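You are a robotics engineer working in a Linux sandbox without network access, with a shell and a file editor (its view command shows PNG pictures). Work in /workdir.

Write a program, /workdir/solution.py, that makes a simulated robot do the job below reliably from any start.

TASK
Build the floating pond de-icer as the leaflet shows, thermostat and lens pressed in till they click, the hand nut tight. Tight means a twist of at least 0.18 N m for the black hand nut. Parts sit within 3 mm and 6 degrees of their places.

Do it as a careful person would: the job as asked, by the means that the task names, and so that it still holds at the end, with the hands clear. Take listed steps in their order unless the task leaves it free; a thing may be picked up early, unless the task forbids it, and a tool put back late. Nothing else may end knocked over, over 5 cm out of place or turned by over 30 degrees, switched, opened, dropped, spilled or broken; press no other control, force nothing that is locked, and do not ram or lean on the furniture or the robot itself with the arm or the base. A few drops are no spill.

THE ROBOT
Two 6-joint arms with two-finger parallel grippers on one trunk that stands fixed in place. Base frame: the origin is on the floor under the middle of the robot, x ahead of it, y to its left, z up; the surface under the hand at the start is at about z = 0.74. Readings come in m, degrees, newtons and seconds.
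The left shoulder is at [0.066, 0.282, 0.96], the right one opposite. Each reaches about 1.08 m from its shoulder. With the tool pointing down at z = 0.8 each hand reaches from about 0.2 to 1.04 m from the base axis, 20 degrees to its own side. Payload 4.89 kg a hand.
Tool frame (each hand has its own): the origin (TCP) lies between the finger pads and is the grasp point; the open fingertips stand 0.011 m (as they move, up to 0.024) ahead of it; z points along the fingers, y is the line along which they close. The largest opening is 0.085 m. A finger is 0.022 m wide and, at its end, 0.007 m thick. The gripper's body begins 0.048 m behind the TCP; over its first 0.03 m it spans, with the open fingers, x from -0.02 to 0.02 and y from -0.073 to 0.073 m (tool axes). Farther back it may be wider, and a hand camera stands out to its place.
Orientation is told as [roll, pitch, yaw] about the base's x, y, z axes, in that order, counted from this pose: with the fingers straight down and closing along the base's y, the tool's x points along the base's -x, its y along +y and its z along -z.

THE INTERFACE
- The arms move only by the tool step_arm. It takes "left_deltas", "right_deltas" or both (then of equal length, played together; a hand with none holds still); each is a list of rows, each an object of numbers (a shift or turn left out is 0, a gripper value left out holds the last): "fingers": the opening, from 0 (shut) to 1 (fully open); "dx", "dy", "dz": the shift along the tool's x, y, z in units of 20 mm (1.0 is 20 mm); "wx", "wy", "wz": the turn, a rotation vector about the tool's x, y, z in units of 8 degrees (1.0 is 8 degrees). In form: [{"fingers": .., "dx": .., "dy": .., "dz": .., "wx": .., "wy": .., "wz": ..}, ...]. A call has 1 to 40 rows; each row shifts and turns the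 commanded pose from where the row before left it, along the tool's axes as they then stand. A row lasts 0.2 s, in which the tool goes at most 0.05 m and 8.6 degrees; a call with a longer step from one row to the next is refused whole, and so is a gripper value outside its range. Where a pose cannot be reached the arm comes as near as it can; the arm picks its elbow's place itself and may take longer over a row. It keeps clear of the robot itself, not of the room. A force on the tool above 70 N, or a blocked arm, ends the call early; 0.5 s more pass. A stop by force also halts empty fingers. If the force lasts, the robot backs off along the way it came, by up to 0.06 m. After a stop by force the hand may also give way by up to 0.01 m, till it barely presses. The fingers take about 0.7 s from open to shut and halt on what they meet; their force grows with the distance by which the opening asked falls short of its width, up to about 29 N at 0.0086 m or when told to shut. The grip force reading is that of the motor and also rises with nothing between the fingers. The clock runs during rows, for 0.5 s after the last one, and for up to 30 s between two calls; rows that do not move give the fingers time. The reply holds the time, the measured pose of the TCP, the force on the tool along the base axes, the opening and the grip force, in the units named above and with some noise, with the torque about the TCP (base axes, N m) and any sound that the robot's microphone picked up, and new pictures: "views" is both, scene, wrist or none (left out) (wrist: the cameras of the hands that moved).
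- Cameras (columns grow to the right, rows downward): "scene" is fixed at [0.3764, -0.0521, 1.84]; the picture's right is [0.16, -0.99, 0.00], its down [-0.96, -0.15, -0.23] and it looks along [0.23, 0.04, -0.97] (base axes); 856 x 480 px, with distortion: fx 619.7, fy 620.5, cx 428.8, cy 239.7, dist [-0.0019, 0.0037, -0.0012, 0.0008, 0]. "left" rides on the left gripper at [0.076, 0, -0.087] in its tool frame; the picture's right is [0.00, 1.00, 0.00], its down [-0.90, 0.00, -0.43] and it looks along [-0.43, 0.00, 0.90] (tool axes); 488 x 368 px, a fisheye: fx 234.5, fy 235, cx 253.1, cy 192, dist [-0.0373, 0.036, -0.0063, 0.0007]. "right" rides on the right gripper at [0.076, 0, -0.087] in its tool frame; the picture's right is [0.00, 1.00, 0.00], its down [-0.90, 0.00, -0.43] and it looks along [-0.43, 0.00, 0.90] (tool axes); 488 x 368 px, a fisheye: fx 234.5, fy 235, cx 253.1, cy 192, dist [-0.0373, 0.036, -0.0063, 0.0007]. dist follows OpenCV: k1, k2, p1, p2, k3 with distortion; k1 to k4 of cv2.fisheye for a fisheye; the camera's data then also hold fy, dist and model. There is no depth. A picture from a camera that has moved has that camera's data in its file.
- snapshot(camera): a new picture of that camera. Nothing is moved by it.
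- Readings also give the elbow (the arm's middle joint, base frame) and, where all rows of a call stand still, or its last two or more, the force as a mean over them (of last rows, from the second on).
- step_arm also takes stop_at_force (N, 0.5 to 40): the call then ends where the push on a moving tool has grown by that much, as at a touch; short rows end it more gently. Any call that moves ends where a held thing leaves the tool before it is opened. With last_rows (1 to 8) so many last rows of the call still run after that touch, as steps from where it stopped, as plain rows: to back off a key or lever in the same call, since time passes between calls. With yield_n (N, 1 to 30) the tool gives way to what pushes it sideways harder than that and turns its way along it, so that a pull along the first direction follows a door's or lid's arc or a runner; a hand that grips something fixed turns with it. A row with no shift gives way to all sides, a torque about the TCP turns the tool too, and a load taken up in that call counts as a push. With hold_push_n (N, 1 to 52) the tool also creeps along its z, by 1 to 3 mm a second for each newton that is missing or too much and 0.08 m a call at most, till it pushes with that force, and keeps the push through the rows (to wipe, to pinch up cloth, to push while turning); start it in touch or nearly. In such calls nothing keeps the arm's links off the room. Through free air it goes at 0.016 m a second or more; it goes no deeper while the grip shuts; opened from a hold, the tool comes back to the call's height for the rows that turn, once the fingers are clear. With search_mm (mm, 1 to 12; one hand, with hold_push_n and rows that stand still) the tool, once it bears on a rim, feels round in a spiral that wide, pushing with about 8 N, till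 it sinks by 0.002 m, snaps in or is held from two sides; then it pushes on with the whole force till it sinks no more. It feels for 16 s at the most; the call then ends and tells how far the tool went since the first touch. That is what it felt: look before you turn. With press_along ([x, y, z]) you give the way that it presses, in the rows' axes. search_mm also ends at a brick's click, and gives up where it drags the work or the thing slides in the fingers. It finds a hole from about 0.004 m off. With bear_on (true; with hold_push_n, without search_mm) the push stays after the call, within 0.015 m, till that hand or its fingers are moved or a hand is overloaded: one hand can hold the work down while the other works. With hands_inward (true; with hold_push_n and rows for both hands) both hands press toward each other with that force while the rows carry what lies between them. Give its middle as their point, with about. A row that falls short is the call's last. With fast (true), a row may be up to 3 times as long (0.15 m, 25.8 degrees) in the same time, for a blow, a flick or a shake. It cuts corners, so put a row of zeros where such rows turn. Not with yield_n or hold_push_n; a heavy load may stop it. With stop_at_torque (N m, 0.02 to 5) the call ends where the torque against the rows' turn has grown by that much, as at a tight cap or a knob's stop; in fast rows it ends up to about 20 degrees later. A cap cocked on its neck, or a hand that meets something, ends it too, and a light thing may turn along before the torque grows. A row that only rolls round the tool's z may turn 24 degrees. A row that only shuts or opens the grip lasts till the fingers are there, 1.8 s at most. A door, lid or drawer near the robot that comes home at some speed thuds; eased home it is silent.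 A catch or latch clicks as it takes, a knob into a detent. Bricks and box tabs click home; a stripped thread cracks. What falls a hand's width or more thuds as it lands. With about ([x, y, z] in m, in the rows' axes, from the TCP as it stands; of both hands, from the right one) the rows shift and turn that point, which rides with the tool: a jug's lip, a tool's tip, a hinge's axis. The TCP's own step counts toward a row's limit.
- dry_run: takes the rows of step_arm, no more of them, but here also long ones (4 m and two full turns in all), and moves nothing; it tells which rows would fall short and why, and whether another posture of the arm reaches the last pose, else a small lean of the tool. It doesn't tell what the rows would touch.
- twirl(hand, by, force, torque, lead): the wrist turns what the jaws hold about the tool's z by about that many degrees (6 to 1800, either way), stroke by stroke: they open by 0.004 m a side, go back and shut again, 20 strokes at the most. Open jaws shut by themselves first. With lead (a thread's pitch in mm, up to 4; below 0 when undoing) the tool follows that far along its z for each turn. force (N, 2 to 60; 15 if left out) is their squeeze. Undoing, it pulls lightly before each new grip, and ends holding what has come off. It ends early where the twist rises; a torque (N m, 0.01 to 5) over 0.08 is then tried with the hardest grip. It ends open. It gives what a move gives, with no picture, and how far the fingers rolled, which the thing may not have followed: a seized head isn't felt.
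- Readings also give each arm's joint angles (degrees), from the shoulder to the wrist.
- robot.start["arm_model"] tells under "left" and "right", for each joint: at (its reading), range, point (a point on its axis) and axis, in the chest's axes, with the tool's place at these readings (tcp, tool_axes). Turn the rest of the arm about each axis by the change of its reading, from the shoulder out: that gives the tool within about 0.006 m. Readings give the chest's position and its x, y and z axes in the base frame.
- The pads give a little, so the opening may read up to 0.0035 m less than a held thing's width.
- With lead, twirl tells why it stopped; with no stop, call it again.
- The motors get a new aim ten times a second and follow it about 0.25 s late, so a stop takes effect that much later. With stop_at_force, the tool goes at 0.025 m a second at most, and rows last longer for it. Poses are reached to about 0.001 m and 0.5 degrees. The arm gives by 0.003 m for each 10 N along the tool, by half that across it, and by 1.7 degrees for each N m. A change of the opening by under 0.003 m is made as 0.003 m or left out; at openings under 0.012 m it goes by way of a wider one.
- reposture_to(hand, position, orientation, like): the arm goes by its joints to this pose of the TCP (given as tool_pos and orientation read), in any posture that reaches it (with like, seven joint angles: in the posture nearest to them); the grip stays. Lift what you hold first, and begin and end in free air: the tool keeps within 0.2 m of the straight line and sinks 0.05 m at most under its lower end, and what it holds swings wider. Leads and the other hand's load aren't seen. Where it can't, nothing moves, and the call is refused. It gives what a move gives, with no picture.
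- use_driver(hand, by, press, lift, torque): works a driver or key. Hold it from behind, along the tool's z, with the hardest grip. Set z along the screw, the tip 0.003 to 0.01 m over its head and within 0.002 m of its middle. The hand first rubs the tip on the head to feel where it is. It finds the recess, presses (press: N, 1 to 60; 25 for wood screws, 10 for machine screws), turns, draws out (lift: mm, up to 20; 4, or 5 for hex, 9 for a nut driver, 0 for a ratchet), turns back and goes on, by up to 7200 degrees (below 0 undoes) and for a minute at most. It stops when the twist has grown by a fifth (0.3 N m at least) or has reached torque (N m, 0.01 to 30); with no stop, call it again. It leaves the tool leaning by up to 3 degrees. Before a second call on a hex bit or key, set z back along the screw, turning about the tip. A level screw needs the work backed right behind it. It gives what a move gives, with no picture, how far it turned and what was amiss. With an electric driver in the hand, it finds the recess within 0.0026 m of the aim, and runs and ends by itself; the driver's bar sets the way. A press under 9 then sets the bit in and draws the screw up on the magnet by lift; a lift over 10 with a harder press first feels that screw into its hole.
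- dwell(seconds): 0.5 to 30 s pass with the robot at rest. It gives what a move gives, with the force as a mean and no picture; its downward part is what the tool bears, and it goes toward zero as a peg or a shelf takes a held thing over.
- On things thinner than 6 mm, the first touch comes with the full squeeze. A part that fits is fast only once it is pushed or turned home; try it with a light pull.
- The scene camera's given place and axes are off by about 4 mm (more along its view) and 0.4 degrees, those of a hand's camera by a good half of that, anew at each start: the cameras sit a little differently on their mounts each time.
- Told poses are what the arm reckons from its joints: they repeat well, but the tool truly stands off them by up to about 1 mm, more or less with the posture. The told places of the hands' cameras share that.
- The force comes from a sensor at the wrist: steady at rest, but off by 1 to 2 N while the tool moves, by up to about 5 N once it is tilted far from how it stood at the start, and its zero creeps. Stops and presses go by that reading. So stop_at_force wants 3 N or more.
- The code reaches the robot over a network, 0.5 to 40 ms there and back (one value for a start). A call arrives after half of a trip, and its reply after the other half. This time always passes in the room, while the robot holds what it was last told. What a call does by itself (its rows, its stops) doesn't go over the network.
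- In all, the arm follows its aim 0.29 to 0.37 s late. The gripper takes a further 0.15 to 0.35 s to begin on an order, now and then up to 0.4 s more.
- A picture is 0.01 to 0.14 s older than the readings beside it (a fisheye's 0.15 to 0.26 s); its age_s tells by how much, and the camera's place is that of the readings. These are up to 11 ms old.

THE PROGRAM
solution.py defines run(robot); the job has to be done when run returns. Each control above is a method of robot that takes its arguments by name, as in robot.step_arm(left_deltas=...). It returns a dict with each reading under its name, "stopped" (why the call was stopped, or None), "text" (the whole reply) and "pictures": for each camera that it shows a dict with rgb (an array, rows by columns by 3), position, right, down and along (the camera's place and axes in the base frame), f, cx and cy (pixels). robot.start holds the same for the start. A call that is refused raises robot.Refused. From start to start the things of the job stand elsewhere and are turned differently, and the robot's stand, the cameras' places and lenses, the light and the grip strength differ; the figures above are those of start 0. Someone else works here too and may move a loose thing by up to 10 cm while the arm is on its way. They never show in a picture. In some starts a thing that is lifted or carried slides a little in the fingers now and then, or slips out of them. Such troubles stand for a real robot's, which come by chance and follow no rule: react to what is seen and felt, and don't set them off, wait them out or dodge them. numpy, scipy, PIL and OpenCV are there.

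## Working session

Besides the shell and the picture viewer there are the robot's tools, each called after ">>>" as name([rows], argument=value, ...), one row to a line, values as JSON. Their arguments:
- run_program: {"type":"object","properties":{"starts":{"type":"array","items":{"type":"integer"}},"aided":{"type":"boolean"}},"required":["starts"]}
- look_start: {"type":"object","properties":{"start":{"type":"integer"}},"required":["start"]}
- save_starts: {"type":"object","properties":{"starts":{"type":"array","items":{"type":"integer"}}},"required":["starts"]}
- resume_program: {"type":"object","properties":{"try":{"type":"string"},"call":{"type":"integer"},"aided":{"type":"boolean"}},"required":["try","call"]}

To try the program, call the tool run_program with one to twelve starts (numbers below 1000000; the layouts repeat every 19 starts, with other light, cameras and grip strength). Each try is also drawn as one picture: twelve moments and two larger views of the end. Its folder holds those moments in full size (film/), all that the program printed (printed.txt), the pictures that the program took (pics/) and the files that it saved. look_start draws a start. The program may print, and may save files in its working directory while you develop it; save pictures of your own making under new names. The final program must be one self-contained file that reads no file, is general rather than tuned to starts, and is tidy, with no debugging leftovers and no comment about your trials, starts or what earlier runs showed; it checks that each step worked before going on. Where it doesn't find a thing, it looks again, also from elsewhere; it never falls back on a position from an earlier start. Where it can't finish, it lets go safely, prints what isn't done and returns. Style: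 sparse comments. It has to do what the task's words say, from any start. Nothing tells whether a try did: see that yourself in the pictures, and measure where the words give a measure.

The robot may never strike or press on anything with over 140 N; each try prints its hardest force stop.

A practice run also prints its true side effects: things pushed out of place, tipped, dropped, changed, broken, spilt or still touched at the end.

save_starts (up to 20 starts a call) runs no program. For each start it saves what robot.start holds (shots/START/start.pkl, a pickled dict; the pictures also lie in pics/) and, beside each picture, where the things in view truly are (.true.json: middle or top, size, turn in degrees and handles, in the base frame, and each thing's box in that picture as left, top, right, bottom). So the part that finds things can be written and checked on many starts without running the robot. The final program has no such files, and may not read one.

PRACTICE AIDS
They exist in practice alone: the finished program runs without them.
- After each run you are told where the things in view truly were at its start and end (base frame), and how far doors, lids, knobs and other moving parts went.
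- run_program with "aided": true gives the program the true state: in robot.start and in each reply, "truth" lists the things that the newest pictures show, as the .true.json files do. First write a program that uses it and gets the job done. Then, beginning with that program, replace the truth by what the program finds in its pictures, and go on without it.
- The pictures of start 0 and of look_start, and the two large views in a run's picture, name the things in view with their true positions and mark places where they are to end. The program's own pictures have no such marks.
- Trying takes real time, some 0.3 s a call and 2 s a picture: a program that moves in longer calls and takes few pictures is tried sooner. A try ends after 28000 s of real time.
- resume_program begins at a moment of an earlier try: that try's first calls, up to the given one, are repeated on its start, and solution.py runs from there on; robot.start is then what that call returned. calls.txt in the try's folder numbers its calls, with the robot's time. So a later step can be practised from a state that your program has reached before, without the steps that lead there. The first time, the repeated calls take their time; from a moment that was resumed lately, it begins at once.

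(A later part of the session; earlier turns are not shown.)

```bash
cd /workdir && cat src/f_bench.py src/g_job.py
```

```text
# ---------------------------------------------------------------- the table and what is on it

ORDER = ('guard', 'element', 'thermostat', 'float', 'cover', 'nut', 'lens')
KEYED = ('guard', 'element', 'cover')

# where each part belongs, in the guard's frame
SEATS = {name: shift(x * MM, 0, z * MM) for name, (x, z) in {
    'guard': (0, 0), 'element': (0, 10), 'thermostat': (-31, 28.9), 'float': (0, 31),
    'cover': (0, 68.7), 'nut': (0, 86), 'lens': (-35, 84.7)}.items()}


class Bench:
    """Where the loose parts, the work and the obstacles are."""

    def __init__(self):
        self.places, self.built = {}, []
        self.work = self.leaflet = None
        self.low, self.high, self.wall = np.zeros(2), np.zeros(2), 0.56

    def seat(self, name):
        return self.work @ SEATS[name]

    def things(self, without=None):
        return [(name, pose) for name, pose in [*self.places.items(), *((n, self.seat(n)) for n in self.built)]
                if name != without]

    def bodies(self, without=None):
        return [(SHAPES[name], pose) for name, pose in self.things(without)]

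    def measure(self, chart):
        self.leaflet = chart.find('leaflet', yaws=range(-12, 13, 2))
        if self.leaflet is not None:
            self.low = np.array(chart.table_corner(self.leaflet))
            self.high = np.array([self.leaflet[0, 3] + 0.19, 0.72])

    def spot(self, chart, name, allowed=True):
        """Looks for a loose part where it could be. Returns its pose, or None."""
        cells = chart.points[..., :2]
        x, y, _ = np.moveaxis(apply(inv(self.leaflet), chart.points), -1, 0)
        allowed = allowed & ((cells > self.low) & (cells < self.high)).all(2) & ((x < 0) | (np.abs(y) > 0.21))
        for other, pose in self.things(name):
            allowed &= chart.distance(pose) > radius_of(other) + 0.4 * radius_of(name)
        pose = chart.find(name, allowed)
        if pose is not None:
            self.wall = max(self.wall, abs(pose[1, 3]) + 0.085)
        return pose

    def clear(self, points, margin, without=None):
        if points[:, 2].min() < TABLE - MM or np.abs(points[:, 1]).max() > self.wall:
            return False
        solids = [(BULKS[name], shift(*pose[:3, 3])) for name, pose in self.things(without)]
        solids.append((LEAFLET, self.leaflet @ turn('y', LEAFLET_LEAN)))
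        return not any(shape.contains(apply(inv(pose), points), margin).any() for shape, pose in solids)

    def free_spots(self, name, wish, radius):
        """Points on the table, best first, with this much room round them."""
        points = grid(wish, 0.24, 0.02, 0)[..., :2].reshape(-1, 2)
        room = np.minimum((points - self.low).min(1) - 0.03, self.leaflet[0, 3] - 0.05 - points[:, 0])
        for other, pose in self.things(name):
            room = np.minimum(room, np.linalg.norm(points - pose[:2, 3], axis=1) - radius_of(other))
        cost = np.linalg.norm(points - wish, axis=1) + 3 * np.maximum(radius + 0.045 - room, 0)
        return [points[k] for k in cost.argsort() if room[k] > radius]


# ---------------------------------------------------------------- grasps

class Grasp(NamedTuple):
    hold: np.ndarray  # the part's pose in the tool's frame
    width: float
    opening: float

    def tool(self, pose):
        return pose @ inv(self.hold)


# x on the part, y beside the tool, fingertip height, width, opening (mm)
GRIPS = {
    'guard': (0, 0, 64, 10, 45), 'element': (32.5, 0, 43, 18, 45), 'float': (0, 65.5, 12, 45, 72),
    'cover': (0, 0, 6, 34, 54), 'nut': (0, 0, 6, 33, 54),
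    'thermostat': (0, 0, 13, 16, 40), 'lens': (0, 0, 11, 16, 40),
}


def grasp_of(pose, grip, yaw, lean):
    x, y, tip, width, opening = np.multiply(grip, MM)
    pad, slant = 6 * MM, math.radians(lean)
    point = apply(turn('z', yaw), (0, y, tip + pad * math.cos(slant) + 11 * MM * abs(math.sin(slant)))) + (x, 0, 0)
    tool = footing(pose) @ tool_at(point, yaw, lean) @ shift(z=pad - tip_reach(width))
    return Grasp(inv(tool) @ pose, width, opening)


def slanted_grasp(name, pose):
    """A grasp on a lying plug that leaves room to stand it up."""
    return grasp_of(pose, (13.6 - PLUGS[name].length / MM / 2, 0, 1.5, 16, 40), 0, 55)


def grasps(arm, name, pose, mounting):
    """Grasps on a part, best first. Those for mounting come straight down."""
    grip = GRIPS[name]
    ways = [(grip, yaw) for yaw in range(-180, 180, 45 if name == 'nut' else 15)]
    if lying(pose):
        ways = [((0, 0, 2, 16, 40), yaw) for yaw in (0, 180)]
        ways += [((0, 0, 2, PLUGS[name].length / MM, 44), yaw) for yaw in (90, -90)]
    elif name == 'float':
        ways += [((0, -grip[1], *grip[2:]), yaw) for _, yaw in ways]
    elif name in KEYED and mounting:
        ways = [(grip, yaw) for yaw in (0, 15, -15, 30, -30)]
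    elif name == 'cover':
        ways = [(grip, yaw) for _, yaw in ways if abs(wrap(yaw, 180)) <= 30]
    rated = []
    for (grip, yaw), lean in itertools.product(ways, (0,) if mounting else (0, 12, -12, 22, -22, 32, -32)):
        grasp = grasp_of(pose, grip, yaw, lean)
        cost = 20 * abs(lean) + abs(arm.posture(grasp.tool(pose))[1]) + 200 * (lying(pose) and yaw % 180 != 0)
        rated.append((cost + 3 * abs(yaw) * (name in KEYED and mounting) + (grip[1] * arm.sign < 0) * 10, grasp))
    return [grasp for _, grasp in sorted(rated, key=lambda entry: entry[0])]


# ---------------------------------------------------------------- handling parts

HOVER = 0.042
MATCH = 0.35
SURVEY = ((0.50, 0.25, 1.06, 0, 5), (0.76, 0.25, 1.08, 0, -10), (0.62, 0.30, 1.06, -70, 5), (0.58, 0.16, 1.0, 40, 0))


class Handler:
    """Finds, picks and puts down the loose parts."""

    def __init__(self, robot):
        self.arms = [Arm(robot, 'left'), Arm(robot, 'right')]
        self.bench = Bench()

    def other(self, arm):
        return self.arms[arm is self.arms[0]]

    def arm_for(self, pose):
        return self.arms[int(pose[1, 3] < 0)]

    def park(self, arm):
        home = tool_at((0.42, arm.sign * 0.36, 0.98), 0)
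        if apart(arm.aim, home) > 0.01:
            arm.move(arm.within(at_least(arm.aim, 0.2)), home, speed=0.04)

    def travel(self, arm, goal, opening=None):
        """Goes to the goal by the lowest way that is clear."""
        self.park(self.other(arm))
        cloud = hand_cloud(round(max(arm.opening, opening or 0) / MM))
        if arm.load:
            cloud = np.vstack([cloud, apply(arm.grasp.hold, BULKS[arm.load].cloud())])
        for height in np.arange(0.04 if arm.load else 0.13, 0.3, 0.015):
            ends = [arm.within(at_least(pose, height)) for pose in (arm.aim, goal)]
            sweep = np.vstack([apply(pose, cloud) for pose in [ends[0], *arm.path(*ends)]])
            if self.bench.clear(raised(np.eye(4), -0.008)[:3, 3] + sweep, 0.015):
                break
        arm.move(*ends, goal, opening=opening)

    def usable(self, arm, tool, opening, name):
        """Whether the hand gets to this pose and back without meeting anything but that part."""
        return all(arm.reaches(pose) and self.bench.clear(apply(pose, hand_cloud(round(opening / MM))), 0.008, name)
                   for pose in (tool, tool @ shift(z=-HOVER)))

    def survey(self, names):
        """Looks over the table from more and more places until these parts are found."""
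        bench, views = self.bench, []
        for count, (x, y, z, yaw, lean) in enumerate(SURVEY):
            for arm in self.arms:
                goal = tool_at((x, arm.sign * y, z), arm.sign * yaw, lean)
                arm.move(arm.within(at_least(arm.aim, 0.22)), goal, speed=0.045, opening=0.085)
            views += [arm.look() for arm in self.arms]
            if count == 0:
                continue
            chart = Chart(views, (0.72, 0), 0.75)
            if bench.leaflet is None:
                bench.measure(chart)
            if bench.leaflet is not None:
                for name in BULKS:
                    if name not in bench.built and (pose := bench.spot(chart, name)) is not None:
                        bench.places[name] = pose
                if all(name in bench.places for name in names):
                    return
        if bench.leaflet is None or names[0] not in bench.places:
            raise Unfinished(f'the {names[0]} is nowhere to be seen')

    def glance(self, name):
        """Looks at a part from above, following it if it has moved. Returns the arm and its view."""
        bench = self.bench
        for _ in range(4):
            if name not in bench.places:
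                self.survey([name])
            last = bench.places.pop(name)
            arm = self.arm_for(last)
            self.travel(arm, arm.within(tool_at(footing(last)[:3, 3] + (0.03, 0, 0.15), 0)), 0.085)
            view = arm.look()
            chart = Chart([view], last[:2, 3], 0.36)
            for other, old in [(name, last), *bench.places.items()]:
                if other == name or chart.shows(old):
                    pose = bench.spot(chart, other, chart.distance(old) < 0.13)
                    if pose is not None and (other == name or apart(pose, old) > 0.02):
                        bench.places[other] = pose
            if name in bench.places and apart(bench.places[name], last) < 0.03:
                return arm, view
        raise Setback(f'the {name} does not stay in view')

    def locate(self, name):
        """Fits a loose part's whole pose. Returns the arm on its side."""
        bench = self.bench
        arm, view = self.glance(name)
        if name in PLUGS:
            pose, quality, _ = fit_plug(view, name, bench.places[name])
            for yaw in (0, 45, -45, 90, -90):
                overhead = tool_at(footing(pose)[:3, 3] + (0, 0, 0.045), yaw) @ shift(-0.076)
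                if self.usable(arm, overhead, 0.085, name):
                    self.travel(arm, overhead)
                    pose, quality, _ = fit_plug(arm.look(), name, pose)
                    break
            fitted = quality > 0.7
        else:
            pose, match = fit_turned(view, name, bench.places[name], bench.bodies(name))
            fitted = match > MATCH or not arm.calibrated
        if not fitted:
            raise Setback(f'the {name} does not lie as expected')
        bench.places[name] = pose
        return arm

    def calibrate(self, arm, guard):
        """Fits the camera's place on the hand to views of the guard. Returns the guard's pose."""
        views = []
        for x, y, z, yaw in ((0, 0, 0.13, 0), (0.04, 0.03, 0.16, -70), (0.04, -0.03, 0.16, 70), (0.07, 0, 0.2, 0)):
            goal = arm.within(tool_at(guard[:3, 3] + (x, y, z), yaw))
            arm.move(goal) if views else self.travel(arm, goal, 0.085)
            views.append(arm.look())
        guard, _ = fit_level(views[0], 'guard', guard, span=8, twist=5)
        guard, match = refine(views, SHAPES['guard'], guard, footing(guard), [9, 9, 0, 0, 0, 9], calibrate=True,
                              reaches=(7, 6, 5, 4, 3, 2.5, 2, 1.5, 1.5, 1.5))
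        arm.calibrated = match > 0.42
        if not arm.calibrated:
            arm.correction[:] = 0
            raise Setback('the views of the guard disagree')
        return guard

    def study(self, arm, name):
        """Checks and refines a part's place from close by."""
        view, pose = arm.look(), self.bench.places[name]
        if name in PLUGS:
            outline = Outline(view, name, pose, with_metal=True)
            pose, rating = outline.settle(pose)
            fitted = rating > 0.6 * outline.full
        else:
            pose, match = fit_level(view, name, pose, self.bench.bodies(name), 4, 5 * (name != 'float'))
            fitted = match > MATCH
        if not fitted:
            raise Setback(f'the {name} has moved')
        self.bench.places[name] = pose
        return pose

    def pick(self, arm, name, grasp):
        self.travel(arm, grasp.tool(self.bench.places[name]) @ shift(z=-HOVER), grasp.opening)
        tool = grasp.tool(self.study(arm, name))
        arm.move(tool @ shift(z=-HOVER))
        if arm.feel(tool, 5, 0.004):
            raise Setback(f'the hand met something on its way to the {name}')
        pose = self.study(arm, name)
        arm.move(grasp.tool(pose))
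        arm.grip(0)
        arm.load, arm.grasp = name, grasp._replace(hold=inv(arm.pose) @ pose)
        if not arm.holds():
            arm.grip(grasp.opening)
            raise Setback(f'the {name} is not in the grip')
        del self.bench.places[name]
        arm.move(raised(arm.aim, 0.02), speed=0.01)

    def put(self, arm, goal):
        tool = arm.grasp.tool(goal)
        self.travel(arm, raised(tool, 0.015))
        arm.feel(raised(tool, -0.004), 3.5, 0.0015)
        self.bench.places[arm.load], arm.load = goal, None
        arm.grip(arm.grasp.opening)
        arm.move(arm.aim @ shift(z=-HOVER), speed=0.01)

    def standing_way(self, arm, name, pose):
        """The grasp and the goal that stand a lying plug up where it is, or None."""
        grasp, goal = slanted_grasp(name, pose), plug_on_table(name, *pose[:2, 3], heading(pose[:3, 2]), 0)
        if (abs(wrap(heading(pose[:3, 2]) - arm.sign * 90)) < 25 and pose[0, 3] < 0.75
                and all(self.usable(arm, grasp.tool(p), grasp.opening, name) for p in (pose, goal))):
            return grasp, goal
        return None

    def handy_places(self, arm, name, pose):
        """Poses on the table, best first, from which a part is easy to take further."""
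        if name == 'guard':
            for point in self.bench.free_spots(name, (0.56, 0), 0.1):
                yield placed(*point)
            return
        for point in self.bench.free_spots(name, (0.48, arm.sign * 0.25), radius_of(name) + 0.025):
            goal = plug_on_table(name, *point, arm.sign * 90, 90) if lying(pose) else placed(*point, SEAT_RISE.get(name, 0))
            if point[1] * arm.sign > 0.05 and (not lying(pose) or self.standing_way(arm, name, goal)):
                yield goal

    def relocate(self, arm, name):
        pose = self.bench.places[name]
        goals = list(itertools.islice(self.handy_places(arm, name, pose), 12))
        options = [grasp for grasp in grasps(arm, name, pose, False)
                   if self.usable(arm, grasp.tool(pose), grasp.opening, name)]
        for goal, grasp in itertools.product(goals, options):
            if self.usable(arm, grasp.tool(goal), grasp.opening, name):
                self.pick(arm, name, grasp)
                return self.put(arm, goal)
        raise Unfinished(f'the {name} is out of reach')

    def fetch(self, name):
        """Takes a part in the grasp that mounts it. Returns the arm."""
        for _ in range(6):
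            arm = self.locate(name)
            pose = self.bench.places[name]
            if lying(pose):
                if way := self.standing_way(arm, name, pose):
                    self.pick(arm, name, way[0])
                    self.put(arm, way[1])
                    continue
            else:
                for grasp in grasps(arm, name, pose, True):
                    if self.usable(arm, grasp.tool(pose), grasp.opening, name):
                        self.pick(arm, name, grasp)
                        return arm
            self.relocate(arm, name)
        raise Setback(f'the {name} cannot be taken upright')

    def recover(self):
        """Lifts the hands clear and puts down what they still hold."""
        for arm in self.arms:
            if arm.holds():
                near_work = self.bench.built and apart(arm.held(), self.bench.work) < 0.1
                arm.move(raised(arm.aim, max(0.01, TABLE + 0.125 * bool(near_work) - arm.held()[2, 3])), speed=0.01)
                self.put(arm, next(goal for goal in self.handy_places(arm, arm.load, arm.held())
                                   if self.usable(arm, arm.grasp.tool(goal), arm.grasp.opening, None)))
            elif arm.load:
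                self.bench.places[arm.load], arm.load = footing(arm.held()), None
            arm.move(arm.within(at_least(arm.aim, 0.16)), speed=0.015)


SEAT_RISE = {name: plug.length / 2 for name, plug in PLUGS.items()}

# ---------------------------------------------------------------- the job

# the part that a part is aimed at, and the heights over its seat (mm) at which the aim is checked
STATIONS = {
    'element': ('guard', (97, 14)), 'thermostat': ('element', (14,)), 'float': ('guard', (75,)),
    'cover': ('element', (38, 14)), 'nut': ('cover', (19,)), 'lens': ('cover', (10,)),
}
HOPS = [(0, 0)] + [(r * math.cos(a), r * math.sin(a)) for r, count in ((1.0, 6), (2.0, 10))
                   for a in np.arange(count) * 2 * np.pi / count]
NUT_LOOSE, NUT_PITCH, NUT_TWIST = 7.5 * MM, 1.25 * MM, 0.28


class Job(Handler):
    def build(self):
        self.survey(ORDER)
        self.attempt(self.set_out)
        self.attempt(self.settle_in)
        for name in ORDER[1:]:
            self.attempt(self.mount, name)
            if name in PLUGS:
                self.attempt(self.click, name)
            if name == 'nut':
                self.attempt(self.screw)
                self.attempt(self.tighten)

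    def attempt(self, step, *arguments):
        for count in range(7):
            try:
                if count:
                    self.recover()
                return step(*arguments)
            except Setback as setback:
                print(f'Trying again: {setback}.')
        raise Unfinished('a step keeps failing')

    def set_out(self):
        """Puts the guard where both hands work on it with ease."""
        arm = self.locate('guard')
        if not arm.calibrated:
            self.bench.places['guard'] = self.calibrate(arm, self.bench.places['guard'])
        self.relocate(arm, 'guard')

    def settle_in(self):
        bench = self.bench
        self.locate('guard')
        for arm in self.arms:
            if not arm.calibrated:
                bench.places['guard'] = self.calibrate(arm, bench.places['guard'])
        bench.work = bench.places.pop('guard')
        bench.built.append('guard')

    def fit_work(self, arm, view, part, fit=fit_level, **spans):
        """Fits a mounted part in this view and updates the work's pose. Returns whether it fitted."""
        bench = self.bench
        bodies = bench.bodies(part) + [(SHAPES[arm.load], arm.held())] if arm.load else bench.bodies(part)
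        pose, match = fit(view, part, bench.seat(part), bodies, **spans)
        if match > MATCH:
            bench.work = pose @ inv(SEATS[part])
        return match > MATCH

    def find_work(self, arm, part, height):
        """Looks at the work from beside it, following it if it has moved."""
        bench = self.bench
        for _ in range(3):
            yaw = heading(bench.work[:3, 0])
            if arm.load:
                goal = raised(self.aim_at_seat(arm), height) @ shift(-0.07, 1.7 * arm.grasp.hold[1, 3])
            else:
                goal = tool_at(bench.work[:3, 3] + (0, 0, height), yaw) @ shift(-0.03)
            self.travel(arm, arm.within(goal), None if arm.load else 0.06)
            view = arm.look()
            if self.fit_work(arm, view, part, span=4, twist=5) or self.fit_work(arm, view, part, fit_turned):
                return view
            rim = 'float' if 'float' in bench.built else 'guard'
            pose, _ = search([view], SHAPES[rim], poses_round(bench.seat(rim), bench.work, x=(111, 3), y=(111, 3)))
            bench.work = pose @ inv(SEATS[rim])
        raise Setback('the work is not where it was')

    def aim_at_seat(self, arm, offset=(0, 0), twist=0):
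        """The tool pose that seats the held part."""
        seat = self.bench.seat(arm.load) @ shift(*np.multiply(offset, MM)) @ turn('z', twist)
        if arm.load not in KEYED:
            seat = seat @ turn('z', heading(seat[:3, 0]) - split(arm.grasp.tool(seat))[1])
        return arm.grasp.tool(seat)

    def fit_hold(self, arm, view):
        """Refines where the part sits in the fingers."""
        name, pose = arm.load, arm.held()
        frame = arm.pose @ shift(z=tip_reach(arm.opening) - 6 * MM)
        if name in PLUGS:
            pose, _ = Outline(view, name, pose).climb(pose, frame, [1, 0.5, 0, 0, 0, 0])
        else:
            pose, _ = search([view], SHAPES[name], poses_round(pose, frame, x=(3, 1), y=(1, 1)))
            pose, _ = refine([view], SHAPES[name], pose, frame, [2, 1, 0, 0, 0, 3 * (name != 'float')])
        arm.grasp = arm.grasp._replace(hold=inv(arm.pose) @ pose)

    def gap(self, arm):
        """How high the held part stands over its seat."""
        if not arm.holds():
            raise Setback(f'the {arm.load} has left the fingers')
        return arm.held()[2, 3] - self.bench.seat(arm.load)[2, 3]

    def lower(self, arm, end, slack, force=4.0):
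        """Feels the held part down to a height over its seat, hopping aside where it catches."""
        for count, offset in enumerate(HOPS):
            goal = self.aim_at_seat(arm, offset, (0, 2, -2)[count % 3] * (arm.load in KEYED))
            arm.move(raised(goal, self.gap(arm)), speed=0.01)
            arm.feel(raised(goal, end - 0.003 * (slack > 0)), force, 0.002)
            if self.gap(arm) < end + max(slack, 1.5 * MM):
                return
            arm.move(raised(arm.aim, 0.003), speed=0.01)
        raise Setback(f'the {arm.load} does not go down')

    def mount(self, name):
        bench = self.bench
        arm = self.fetch(name)
        part, heights = STATIONS[name]
        clear = max(heights[0] * MM, 0.107 - SEATS[name][2, 3] + SEAT_RISE.get(name, 0))
        self.fit_hold(arm, self.find_work(arm, part, clear))
        arm.move(raised(self.aim_at_seat(arm), clear))
        for height in heights:
            self.lower(arm, height * MM, 0)
            view = arm.look()
            self.fit_hold(arm, view)
            if name not in ('float', 'cover'):
                self.fit_work(arm, view, part, span=1, twist=2.5)
        if name in PLUGS:
            self.push_in(arm)
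        else:
            self.lower(arm, NUT_LOOSE * (name == 'nut'), 2.5 * MM)
        arm.grip(arm.grasp.width + (0.008 if name == 'float' else 0.014))
        arm.load = None
        bench.built.append(name)
        arm.move(at_least(arm.aim, 0.16), speed=0.015)
        self.hand = arm

    def push_in(self, arm):
        arm.heard = ''
        for offset in HOPS:
            goal = self.aim_at_seat(arm, offset)
            arm.move(raised(goal, self.gap(arm)), speed=0.01)
            for force in (5, 10, 15, 20):
                arm.feel(raised(goal, -0.012), force, 0.001)
                if self.gap(arm) < 3 * MM:
                    return
            return

    def click(self, name):
        """Presses a plug home with the shut fingertips."""
        arm, bench = self.hand, self.bench
        self.find_work(arm, STATIONS[name][0], 0.16)
        top = raised(bench.seat(name), PLUGS[name].length / 2 + tip_reach(0))
        goal = tool_at(top[:3, 3], heading(top[:3, 0]))
        arm.move(at_least(goal, 0.16), opening=0)
        arm.move(raised(goal, 0.012), speed=0.015)
        for force in (8, 18, 28, 40):
            arm.feel(raised(goal, -0.02), force, 0.001)
            gap = arm.pose[2, 3] - goal[2, 3]
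            if arm.heard and abs(gap) < 2 * MM:
                break
        arm.move(at_least(goal, 0.16), speed=0.015)
        if abs(gap) > 2.5 * MM:
            raise Setback(f'the {name} is not home')

    def nut_tool(self, arm, height, roll):
        """The tool pose on the nut, at a height over its seat and with the wrist at this roll."""
        tool = tool_at(self.bench.seat('nut')[:3, 3] + (0, 0, height + 30.5 * MM), 0)
        return tool @ turn('z', arm.posture(tool)[1] - roll)

    def stroke(self, arm, height, roll, degrees, rate, torque):
        """One turn of the nut with the wrist. Returns whether the twist ended it."""
        start = self.nut_tool(arm, height, roll)
        arm.spin(start)
        arm.grip(0)
        if abs(arm.opening - 0.033) > 0.004:
            arm.grip(0.05)
            raise Setback('the nut is not in the grip')
        pressed = raised(arm.aim, -2 * MM)
        arm.play([pressed])
        stopped = arm.play([pressed @ turn('z', a) for a in np.arange(rate, degrees + 0.1, rate)], stop_at_torque=torque)
        arm.grip(0.044)
        return bool(stopped)

    def screw(self):
        arm = self.hand
        self.find_work(arm, 'cover', 0.16)
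        arm.move(at_least(self.nut_tool(arm, 0, 150), 0.16), opening=0.044)
        if arm.feel(self.nut_tool(arm, NUT_LOOSE, 150), 5, 0.003):
            raise Setback('the hand met something on its way to the nut')
        for count in range(14):
            if self.stroke(arm, max(0.0, NUT_LOOSE - count * NUT_PITCH * 300 / 360), 150, 300, 15, 0.1):
                return arm.move(at_least(arm.aim, 0.16), speed=0.015)
        raise Setback('the nut does not draw down')

    def tighten(self):
        """One hand holds the work down by the float while the other turns the nut tight."""
        arm, helper = self.hand, self.other(self.hand)
        self.find_work(arm, 'cover', 0.16)
        rest = tool_at(self.bench.work[:3, 3] + (0, helper.sign * 0.07, 0.069), -helper.sign * 90, -45)
        rest = rest @ shift(-0.011, 0, -tip_reach(0))
        helper.move(raised(rest, 0.1), raised(rest, 0.015), opening=0)
        if not helper.feel(raised(rest, -0.008), 4, 0.002):
            raise Setback('the float is not under the helping hand')
        helper.play([raised(helper.aim, -k * MM) for k in (2, 4, 6, 8)])
        arm.move(at_least(self.nut_tool(arm, 0, 30), 0.16), opening=0.044)
        arm.feel(self.nut_tool(arm, 0, 30), 5, 0.003)
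        tight = any(self.stroke(arm, 0, 30, 60, 1.5, NUT_TWIST) for _ in range(8))
        arm.move(at_least(arm.aim, 0.16), speed=0.015)
        helper.move(raised(rest, 0.1), speed=0.01)
        if not tight:
            raise Setback('the nut does not get tight')


def run(robot):
    job = Job(robot)
    try:
        job.build()
    except (Unfinished, robot.Refused) as trouble:
        print(f'Not done: {trouble}.')
    for arm in job.arms:
        job.park(arm)
```

```bash
cd /workdir && cat dev/log.py dev/stats.py dev/ov.py dev/show.py dev/sv.py; ls runs runs/* | head -80
```

```text
# ======== practice-only logging layer ========
import pickle, time, traceback
LOG=[]; STATE={'clock':0,'truth':{},'n':0}
def fmt(p):
    return f"({p[0,3]*1000:.1f},{p[1,3]*1000:.1f},{(p[2,3]-TABLE)*1000:.1f}) yaw {heading(footing(p)[:3,0]):.1f} tilt {angle_between(p[:3,2],[0,0,1]):.1f}"
def fs(p):
    s=step_of(p); return str(np.round(np.r_[s[:3]*1000,np.degrees(s[3:])],1).tolist())
def say(*a): print(f"{STATE['clock']:7.1f}",*a)
def tr(name):
    t=STATE['truth'].get(name)
    if not t: return ''
    c=t['centre']; yaw=t['yaw'] if t['tilt']>45 and name in PLUGS else wrap(t['yaw']+90)
    return f" | true ({c[0]*1000:.0f},{c[1]*1000:.0f},{(c[2]-TABLE)*1000:.0f}) yaw {yaw:.0f} tilt {t['tilt']}"
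import re
def short(t):
    t=re.sub(r'stopped in row (\d+) \(\w+ hand\): ',r'r\1 ',t)
    return re.sub('the (force on the tool changed by as much|torque grew by the amount).*','ok',t)[:300]
class Spy:
    def __init__(s,r): s._r=r
    def __getattr__(s,k):
        a=getattr(s._r,k)
        if k not in ('step_arm','snapshot'): return a
        def f(**kw):
            r=a(**kw); STATE['n']+=1; STATE['clock']=r.get('clock',STATE['clock']); STATE['reply']=r
            if k=='snapshot':
                STATE['truth']={}
                for t in r.get('truth') or []:
                    for n in ORDER:
                        if t['name'].endswith(n): STATE['truth'][n]=t
            else:
                ex=[l for l in r['text'].split('\n') if not l.startswith(('left','right','chest','clock','stopped in row'))]
                side='left' if 'left_deltas' in kw else 'right'
                if r['stopped'] or ex: say(f"   >> #{STATE['n']}",side,{q:v for q,v in kw.items() if 'deltas' not in q},short(r['stopped'] or ''),ex,'z %.1f'%((r[side+'_tool_pos'][2]-TABLE)*1000),'F',r[side+'_force'],'Tz',r[side+'_wrist_torque'][2],'w',r[side+'_grip_width'])
            return r
        return f
def dump():
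    pickle.dump(LOG,open('log.pkl','wb'))
_look=Arm.look
def look(self):
    v=_look(self); v.index=len(LOG)
    LOG.append((f"#{STATE['n']}",dict(png=cv2.imencode('.png',v.rgb)[1],told=v.told,corr=v.correction.copy(),focal=v.focal,centre=v.centre,dist=v.dist,riders=[self.pose],opening=self.opening,wood=v.wood,side=self.side,truth=STATE['truth'],load=self.load,hold=self.grasp.hold if self.load else None,things=JOB[0].bench.things()),[]))
    STATE['view']=v
    return v
Arm.look=look
def note(v,name,pose): LOG[v.index][2].append((name,pose))
_fl=fit_level
def fit_level(view,name,pose,bodies=(),span=4,twist=0):
    p,m=_fl(view,name,pose,bodies,span,twist); note(view,name,p)
    say(f'  v{view.index} fit',name,fmt(p),f'm {m:.2f} moved {apart(p,pose)*1000:.1f}',tr(name)); return p,m
Job.fit_work.__defaults__=(fit_level,)
_fp=fit_plug
def fit_plug(view,name,pose,*a):
    p,q,l=_fp(view,name,pose,*a); note(view,name,p)
    say(f'  v{view.index} plug',name,fmt(p),f'q {q:.2f} lead {l:.1f}',tr(name)); return p,q,l
def wrap_method(cls,name,after=None,before=True):
    old=getattr(cls,name)
    def new(self,*a,**k):
        if before: say(name,f"#{STATE['n']}",*[x.side if isinstance(x,Arm) else x if isinstance(x,(str,int,float)) else fmt(x) if isinstance(x,np.ndarray) else '' for x in a])
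        r=old(self,*a,**k)
        if after: after(self,r,*a,**k)
        return r
    setattr(cls,name,new)
for n in ('mount','relocate','put','recover','click','screw','tighten','set_out','settle_in','find_work'):
    if hasattr(Job,n): wrap_method(Job,n)
wrap_method(Job,'survey',lambda s,r,*a:say('  ',s.bench.low,s.bench.leaflet is not None and fmt(s.bench.leaflet),{n:np.round(p[:2,3],3).tolist() for n,p in s.bench.places.items()}))
wrap_method(Job,'calibrate',lambda s,r,arm,g:say('  corr',np.round(arm.correction*np.array([1000]*3+[57.3]*3),2),fmt(r)))
wrap_method(Job,'pick',lambda s,r,arm,n,g:say('  picked',fmt(arm.pose@FLIP),'w',arm.opening))
def _st(s,r,arm,n):
    if n in PLUGS: note(STATE['view'],n,r); say(f"  v{STATE['view'].index} study",n,fmt(r),tr(n))
wrap_method(Job,'study',_st,False)
wrap_method(Job,'lower',lambda s,r,arm,*a,**k:say('  lowered gap %.1f'%(s.gap(arm)*1000)),False)
wrap_method(Job,'push_in',lambda s,r,arm,*a,**k:say('  pushed gap %.1f'%(s.gap(arm)*1000),arm.heard),False)
_fh=Job.fit_hold
def fit_hold(self,arm,view,*a,**k):
    h=arm.held(); r=_fh(self,arm,view,*a,**k); p=arm.held(); note(view,arm.load,p)
    F=arm.pose@shift(z=tip_reach(arm.opening)-6*MM)
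    say(f'  v{view.index} hold',arm.load,fs(inv(F)@p@inv(h)@F),fmt(p),tr(arm.load)); return r
Job.fit_hold=fit_hold
JOB=[]; NOTES=[]
import builtins
def print(*a):
    t=' '.join(map(str,a))
    if t.startswith(('Trying','Not done','Traceback')): NOTES.append(f"{STATE['clock']:.0f} "+t[-400:])
    builtins.print(t)
_init=Job.__init__
def init(self,robot): _init(self,robot); JOB.append(self)
Job.__init__=init
_run=run
def run(robot):
    try: _run(Spy(robot))
    except Exception: print(traceback.format_exc())
    finally:
        say('\n'*1+' '*3500+'\n'+'\n'.join(NOTES)+'\nEND cpu %.0f calls %d views %d'%(time.process_time(),STATE['n'],len(LOG))); dump()
import sys,glob,re,numpy as np,collections,os
M=collections.defaultdict(list)
for r in sys.argv[1:]:
  for d in sorted(glob.glob(f'/workdir/runs/{int(r):03d}_*')):
    f=d+'/trace.txt' if os.path.exists(d+'/trace.txt') else d+'/printed.txt'
    part=''; tag=d.split('/')[-1].replace('_start',':').lstrip('0'); ctx=''
    for l in open(f):
        w=l.split()
        if len(w)>3 and w[1]=='mount': part=w[3]
        if len(w)>2 and w[1] in('mount','click','screw','tighten','set_out','settle_in','pick','find_work','put'): ctx=w[1]
        m=re.search(r'v(\d+) (fit|plug|study|hold) (\w+) (?:\[.*\] )?\(([-\d.]+),([-\d.]+),([-\d.]+)\) yaw ([-\d.]+) tilt ([\d.]+)(.*)',l)
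        if m:
            v,k,n=m[1],m[2],m[3]; rest=m[9]; key=f'{k} {n}'+(' work' if k=='fit' and ctx=='find_work' else '')
            t=re.search(r'true \(([-\d]+),([-\d]+),([-\d]+)\) yaw ([-\d]+) tilt (\d+)',rest)
            for q in ('m','q','lead'):
                x=re.search(rf' {q} ([\d.]+)',rest)
                if x: M[key+' '+q+(' lying' if q=='lead' and float(m[8])==90 else '')].append((float(x[1]),f'{tag}/{v}'))
            if t: M[key+' err'].append((-np.hypot(float(m[4])-float(t[1]),float(m[5])-float(t[2])),f'{tag}/{v}'))
            if t and k=='plug' and abs(float(m[8])-float(t[5]))>20: print('STATE',tag,l.strip())
            if t and k=='plug' and t[5]=='90' and min(abs((float(m[7])-float(t[4])+o+180)%360-180) for o in (0,90,-90))>100: print('DIR',tag,l.strip())
        m=re.search(r'(lowered|pushed) gap ([-\d.]+)',l)
        if m and float(m[2])<8.9: M[f'gap {part}'].append((-float(m[2]),tag))
for k in sorted(M):
    a=sorted(M[k]); x=np.array([v for v,_ in a]); s=-1 if k.endswith('err') or k.startswith('gap') else 1
    print(f'{k:28s} n={len(a):3d} med {s*np.median(x):6.2f} best {s*x[-1]:6.2f} worst',' '.join(f'{s*v:.2f}@{t}' for v,t in a[:4]))
import sys; sys.path.insert(0,'/workdir/dev')
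from show import *
def draw(l,size=400,tag='',name=None,dots=True):
    v=mkview(l[1]); items=[it for it in l[2] if name in (None,it[0])]
    last={n:p for n,p in items}
    if not last: return cv2.resize(v.rgb,(size,size))
    pts=[]
    for n,p in last.items():
        if n in PLUGS:
            q=[]
            for s in PLUGS[n].sections:
                h=cv2.convexHull(v.project(apply(p,s)).astype(np.float32))[:,0]
                q+= [a+(b-a)*t for a,b in zip(h,np.roll(h,1,0)) for t in np.linspace(0,1,1+int(np.linalg.norm(b-a)/2),endpoint=False)]
            pts.append(np.array(q))
        else:
            t=Trace(v,SHAPES[n],p,[(SHAPES[m],q) for m,q in [*l[1].get('things',[]),*last.items()] if m!=n])
            if len(t.points): pts.append(t.project(p)[0])
    if not pts: return cv2.resize(v.rgb,(size,size))
    uv=np.vstack(pts); c=(uv.max(0)+uv.min(0))/2; k=size*.45/max(30,(uv.max(0)-uv.min(0)).max()/2)
    im=cv2.warpAffine(v.rgb,np.array([[k,0,size/2-k*c[0]],[0,k,size/2-k*c[1]]]),(size,size),flags=cv2.INTER_CUBIC)
    im=(255*(im/255)**.7).astype(np.uint8)
    for j,q in enumerate(pts if dots else []):
        for p in (q-c)*k+size/2: cv2.circle(im,(int(round(p[0])),int(round(p[1]))),1,[(0,255,0),(0,128,255),(255,0,255)][j%3],-1)
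    cv2.putText(im,tag,(3,14),0,.5,(255,255,0),1)
    return im
if __name__=='__main__':
    size=int(sys.argv[1]); ims=[]
    for a in sys.argv[2:]:
        run,idx,*name=a.split('/'); L=load(run)
        for i in eval(idx+','):
            if name==['raw']: 
                im=mkview(L[i][1]).rgb.copy(); cv2.putText(im,f'{run} v{i}',(3,14),0,.5,(255,255,0),1); im=cv2.resize(im,(size,size*368//488)); ims.append(np.vstack([im,np.zeros((size-len(im),size,3),np.uint8)]))
            else: ims.append(draw(L[i],size,f'{run} v{i}',*name))
    save('a',grid_(ims,min(len(ims),1600//size)))
import sys,pickle,glob
sys.path.insert(0,'/workdir/dev')
from vis import grid as grid_,save
for f in sorted(glob.glob('/workdir/src/[a-y]_*.py')): exec(open(f).read())
def mkview(d):
    T=d['told']
    if 'png' in d: d['rgb']=cv2.imdecode(d['png'],1)
    v=View(dict(rgb=d['rgb'],f=d['focal'][0],fy=d['focal'][1],cx=d['centre'][0],cy=d['centre'][1],dist=d['dist'][:5],model='fisheye',position=T[:3,3],right=T[:3,0],down=T[:3,1],along=T[:3,2]),d['corr'].copy(),(gripper_shape(d.get('opening',.016)),d['riders'][0]),d.get('wood'))
    return v
def overlay(v,items,tag='',size=400,minr=35,dots=True,first=False):
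    pts=[]
    for i,(n,p) in enumerate(items):
        t=Trace(v,SHAPES[n],p,[(SHAPES[m],q) for j,(m,q) in enumerate(items) if j!=i])
        if len(t.points): pts.append(t.project(p)[0])
    if not pts: pts=[np.array([[100,20.],[400,300]])]
    uv=pts[0] if first else np.vstack(pts); c=(uv.max(0)+uv.min(0))/2; k=size*.45/max(minr,(uv.max(0)-uv.min(0)).max()/2)
    im=cv2.warpAffine(v.rgb,np.array([[k,0,size/2-k*c[0]],[0,k,size/2-k*c[1]]]),(size,size),flags=cv2.INTER_CUBIC)
    im=(255*(im/255)**.75).astype(np.uint8)
    for j,q in enumerate(pts if dots else []):
        for p in (q-c)*k+size/2: cv2.circle(im,(int(round(p[0])),int(round(p[1]))),1,[(0,255,0),(0,128,255),(255,0,255)][j%3],-1)
    cv2.putText(im,tag,(3,14),0,.5,(255,255,0),1)
    return im
def folder(run):
    r,_,st=str(run).partition(':')
    return glob.glob(f'/workdir/runs/{int(r):03d}_start{st or "*"}')[0]
def load(run): return pickle.load(open(folder(run)+'/log.pkl','rb'))
if __name__=='__main__':
    L=load(sys.argv[1])
    if len(sys.argv)==2: print([(i,l[0],l[2][0][0] if l[2] else '') for i,l in enumerate(L)])
    else:
        idx=eval(sys.argv[2]); size=int(sys.argv[3]) if len(sys.argv)>3 else 320
        save("a",grid_([overlay(mkview(L[i][1]),L[i][2],f'{i} {L[i][0]}',size) for i in idx],1600//size))
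import sys,pickle,glob,json
sys.path.insert(0,'/workdir/dev')
from show import *
def survey(start):
    f=sorted(glob.glob(f'/workdir/runs/01[12]_start{start}/log.pkl'))[-1]
    V=[mkview(l[1]) for l in pickle.load(open(f,'rb'))]
    for i,v in enumerate(V): v.wood=V[i%2].wood_hue()
    return V
KEYS={'guard':'guard','element':'element','float':'float','cover':'cover','thermostat':'thermostat','nut':'nut','lens':'lens','leaflet':'leaflet'}
def truth(start):
    out={}
    for f in glob.glob(f'/workdir/shots/{start%19}/pics/*.true.json'):
        d=json.load(open(f))
        for t in (d if isinstance(d,list) else d.get('things',d)):
            for k in KEYS:
                if t['name'].endswith(k): out[k]=t
    return out
runs:
002_start10
003_start10
004_start10
005_start10
006_start10
007_start10
008_start10
009_start10
010_start10
011_start19
011_start20
011_start21
011_start22
011_start23
011_start24
011_start25
011_start26
011_start27
011_start28
012_start29
012_start30
012_start31
012_start32
012_start33
012_start34
012_start35
012_start36
012_start37
013_start38
013_start39
014_start40
014_start41
014_start42
014_start43
014_start44
014_start45
014_start46
014_start47

runs/002_start10:
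pics

runs/003_start10:
calls.txt
film
film.png
log.pkl
pics
printed.txt
solution.py
x_00_leaf.png
x_01_leaf.png
x_02_leaf.png
x_03_leaf.png
x_04_leaf.png
x_05_leaf.png
x_06_leaf.png
x_07_leaf.png
x_08_leaf.png
x_09_thermostat.png
x_10_thermostat.png
x_11_thermostat.png
x_12_thermostat.png
x_13_cover.png
x_14_cover.png
x_15_cover.png
x_16_cover.png
x_17_nut.png
x_18_nut.png
x_19_nut.png
x_20_nut.png
x_21_element.png
x_22_element.png
x_23_element.png
x_24_element.png
x_25_guard.png
x_26_guard.png
x_27_guard.png
x_28_guard.png
```

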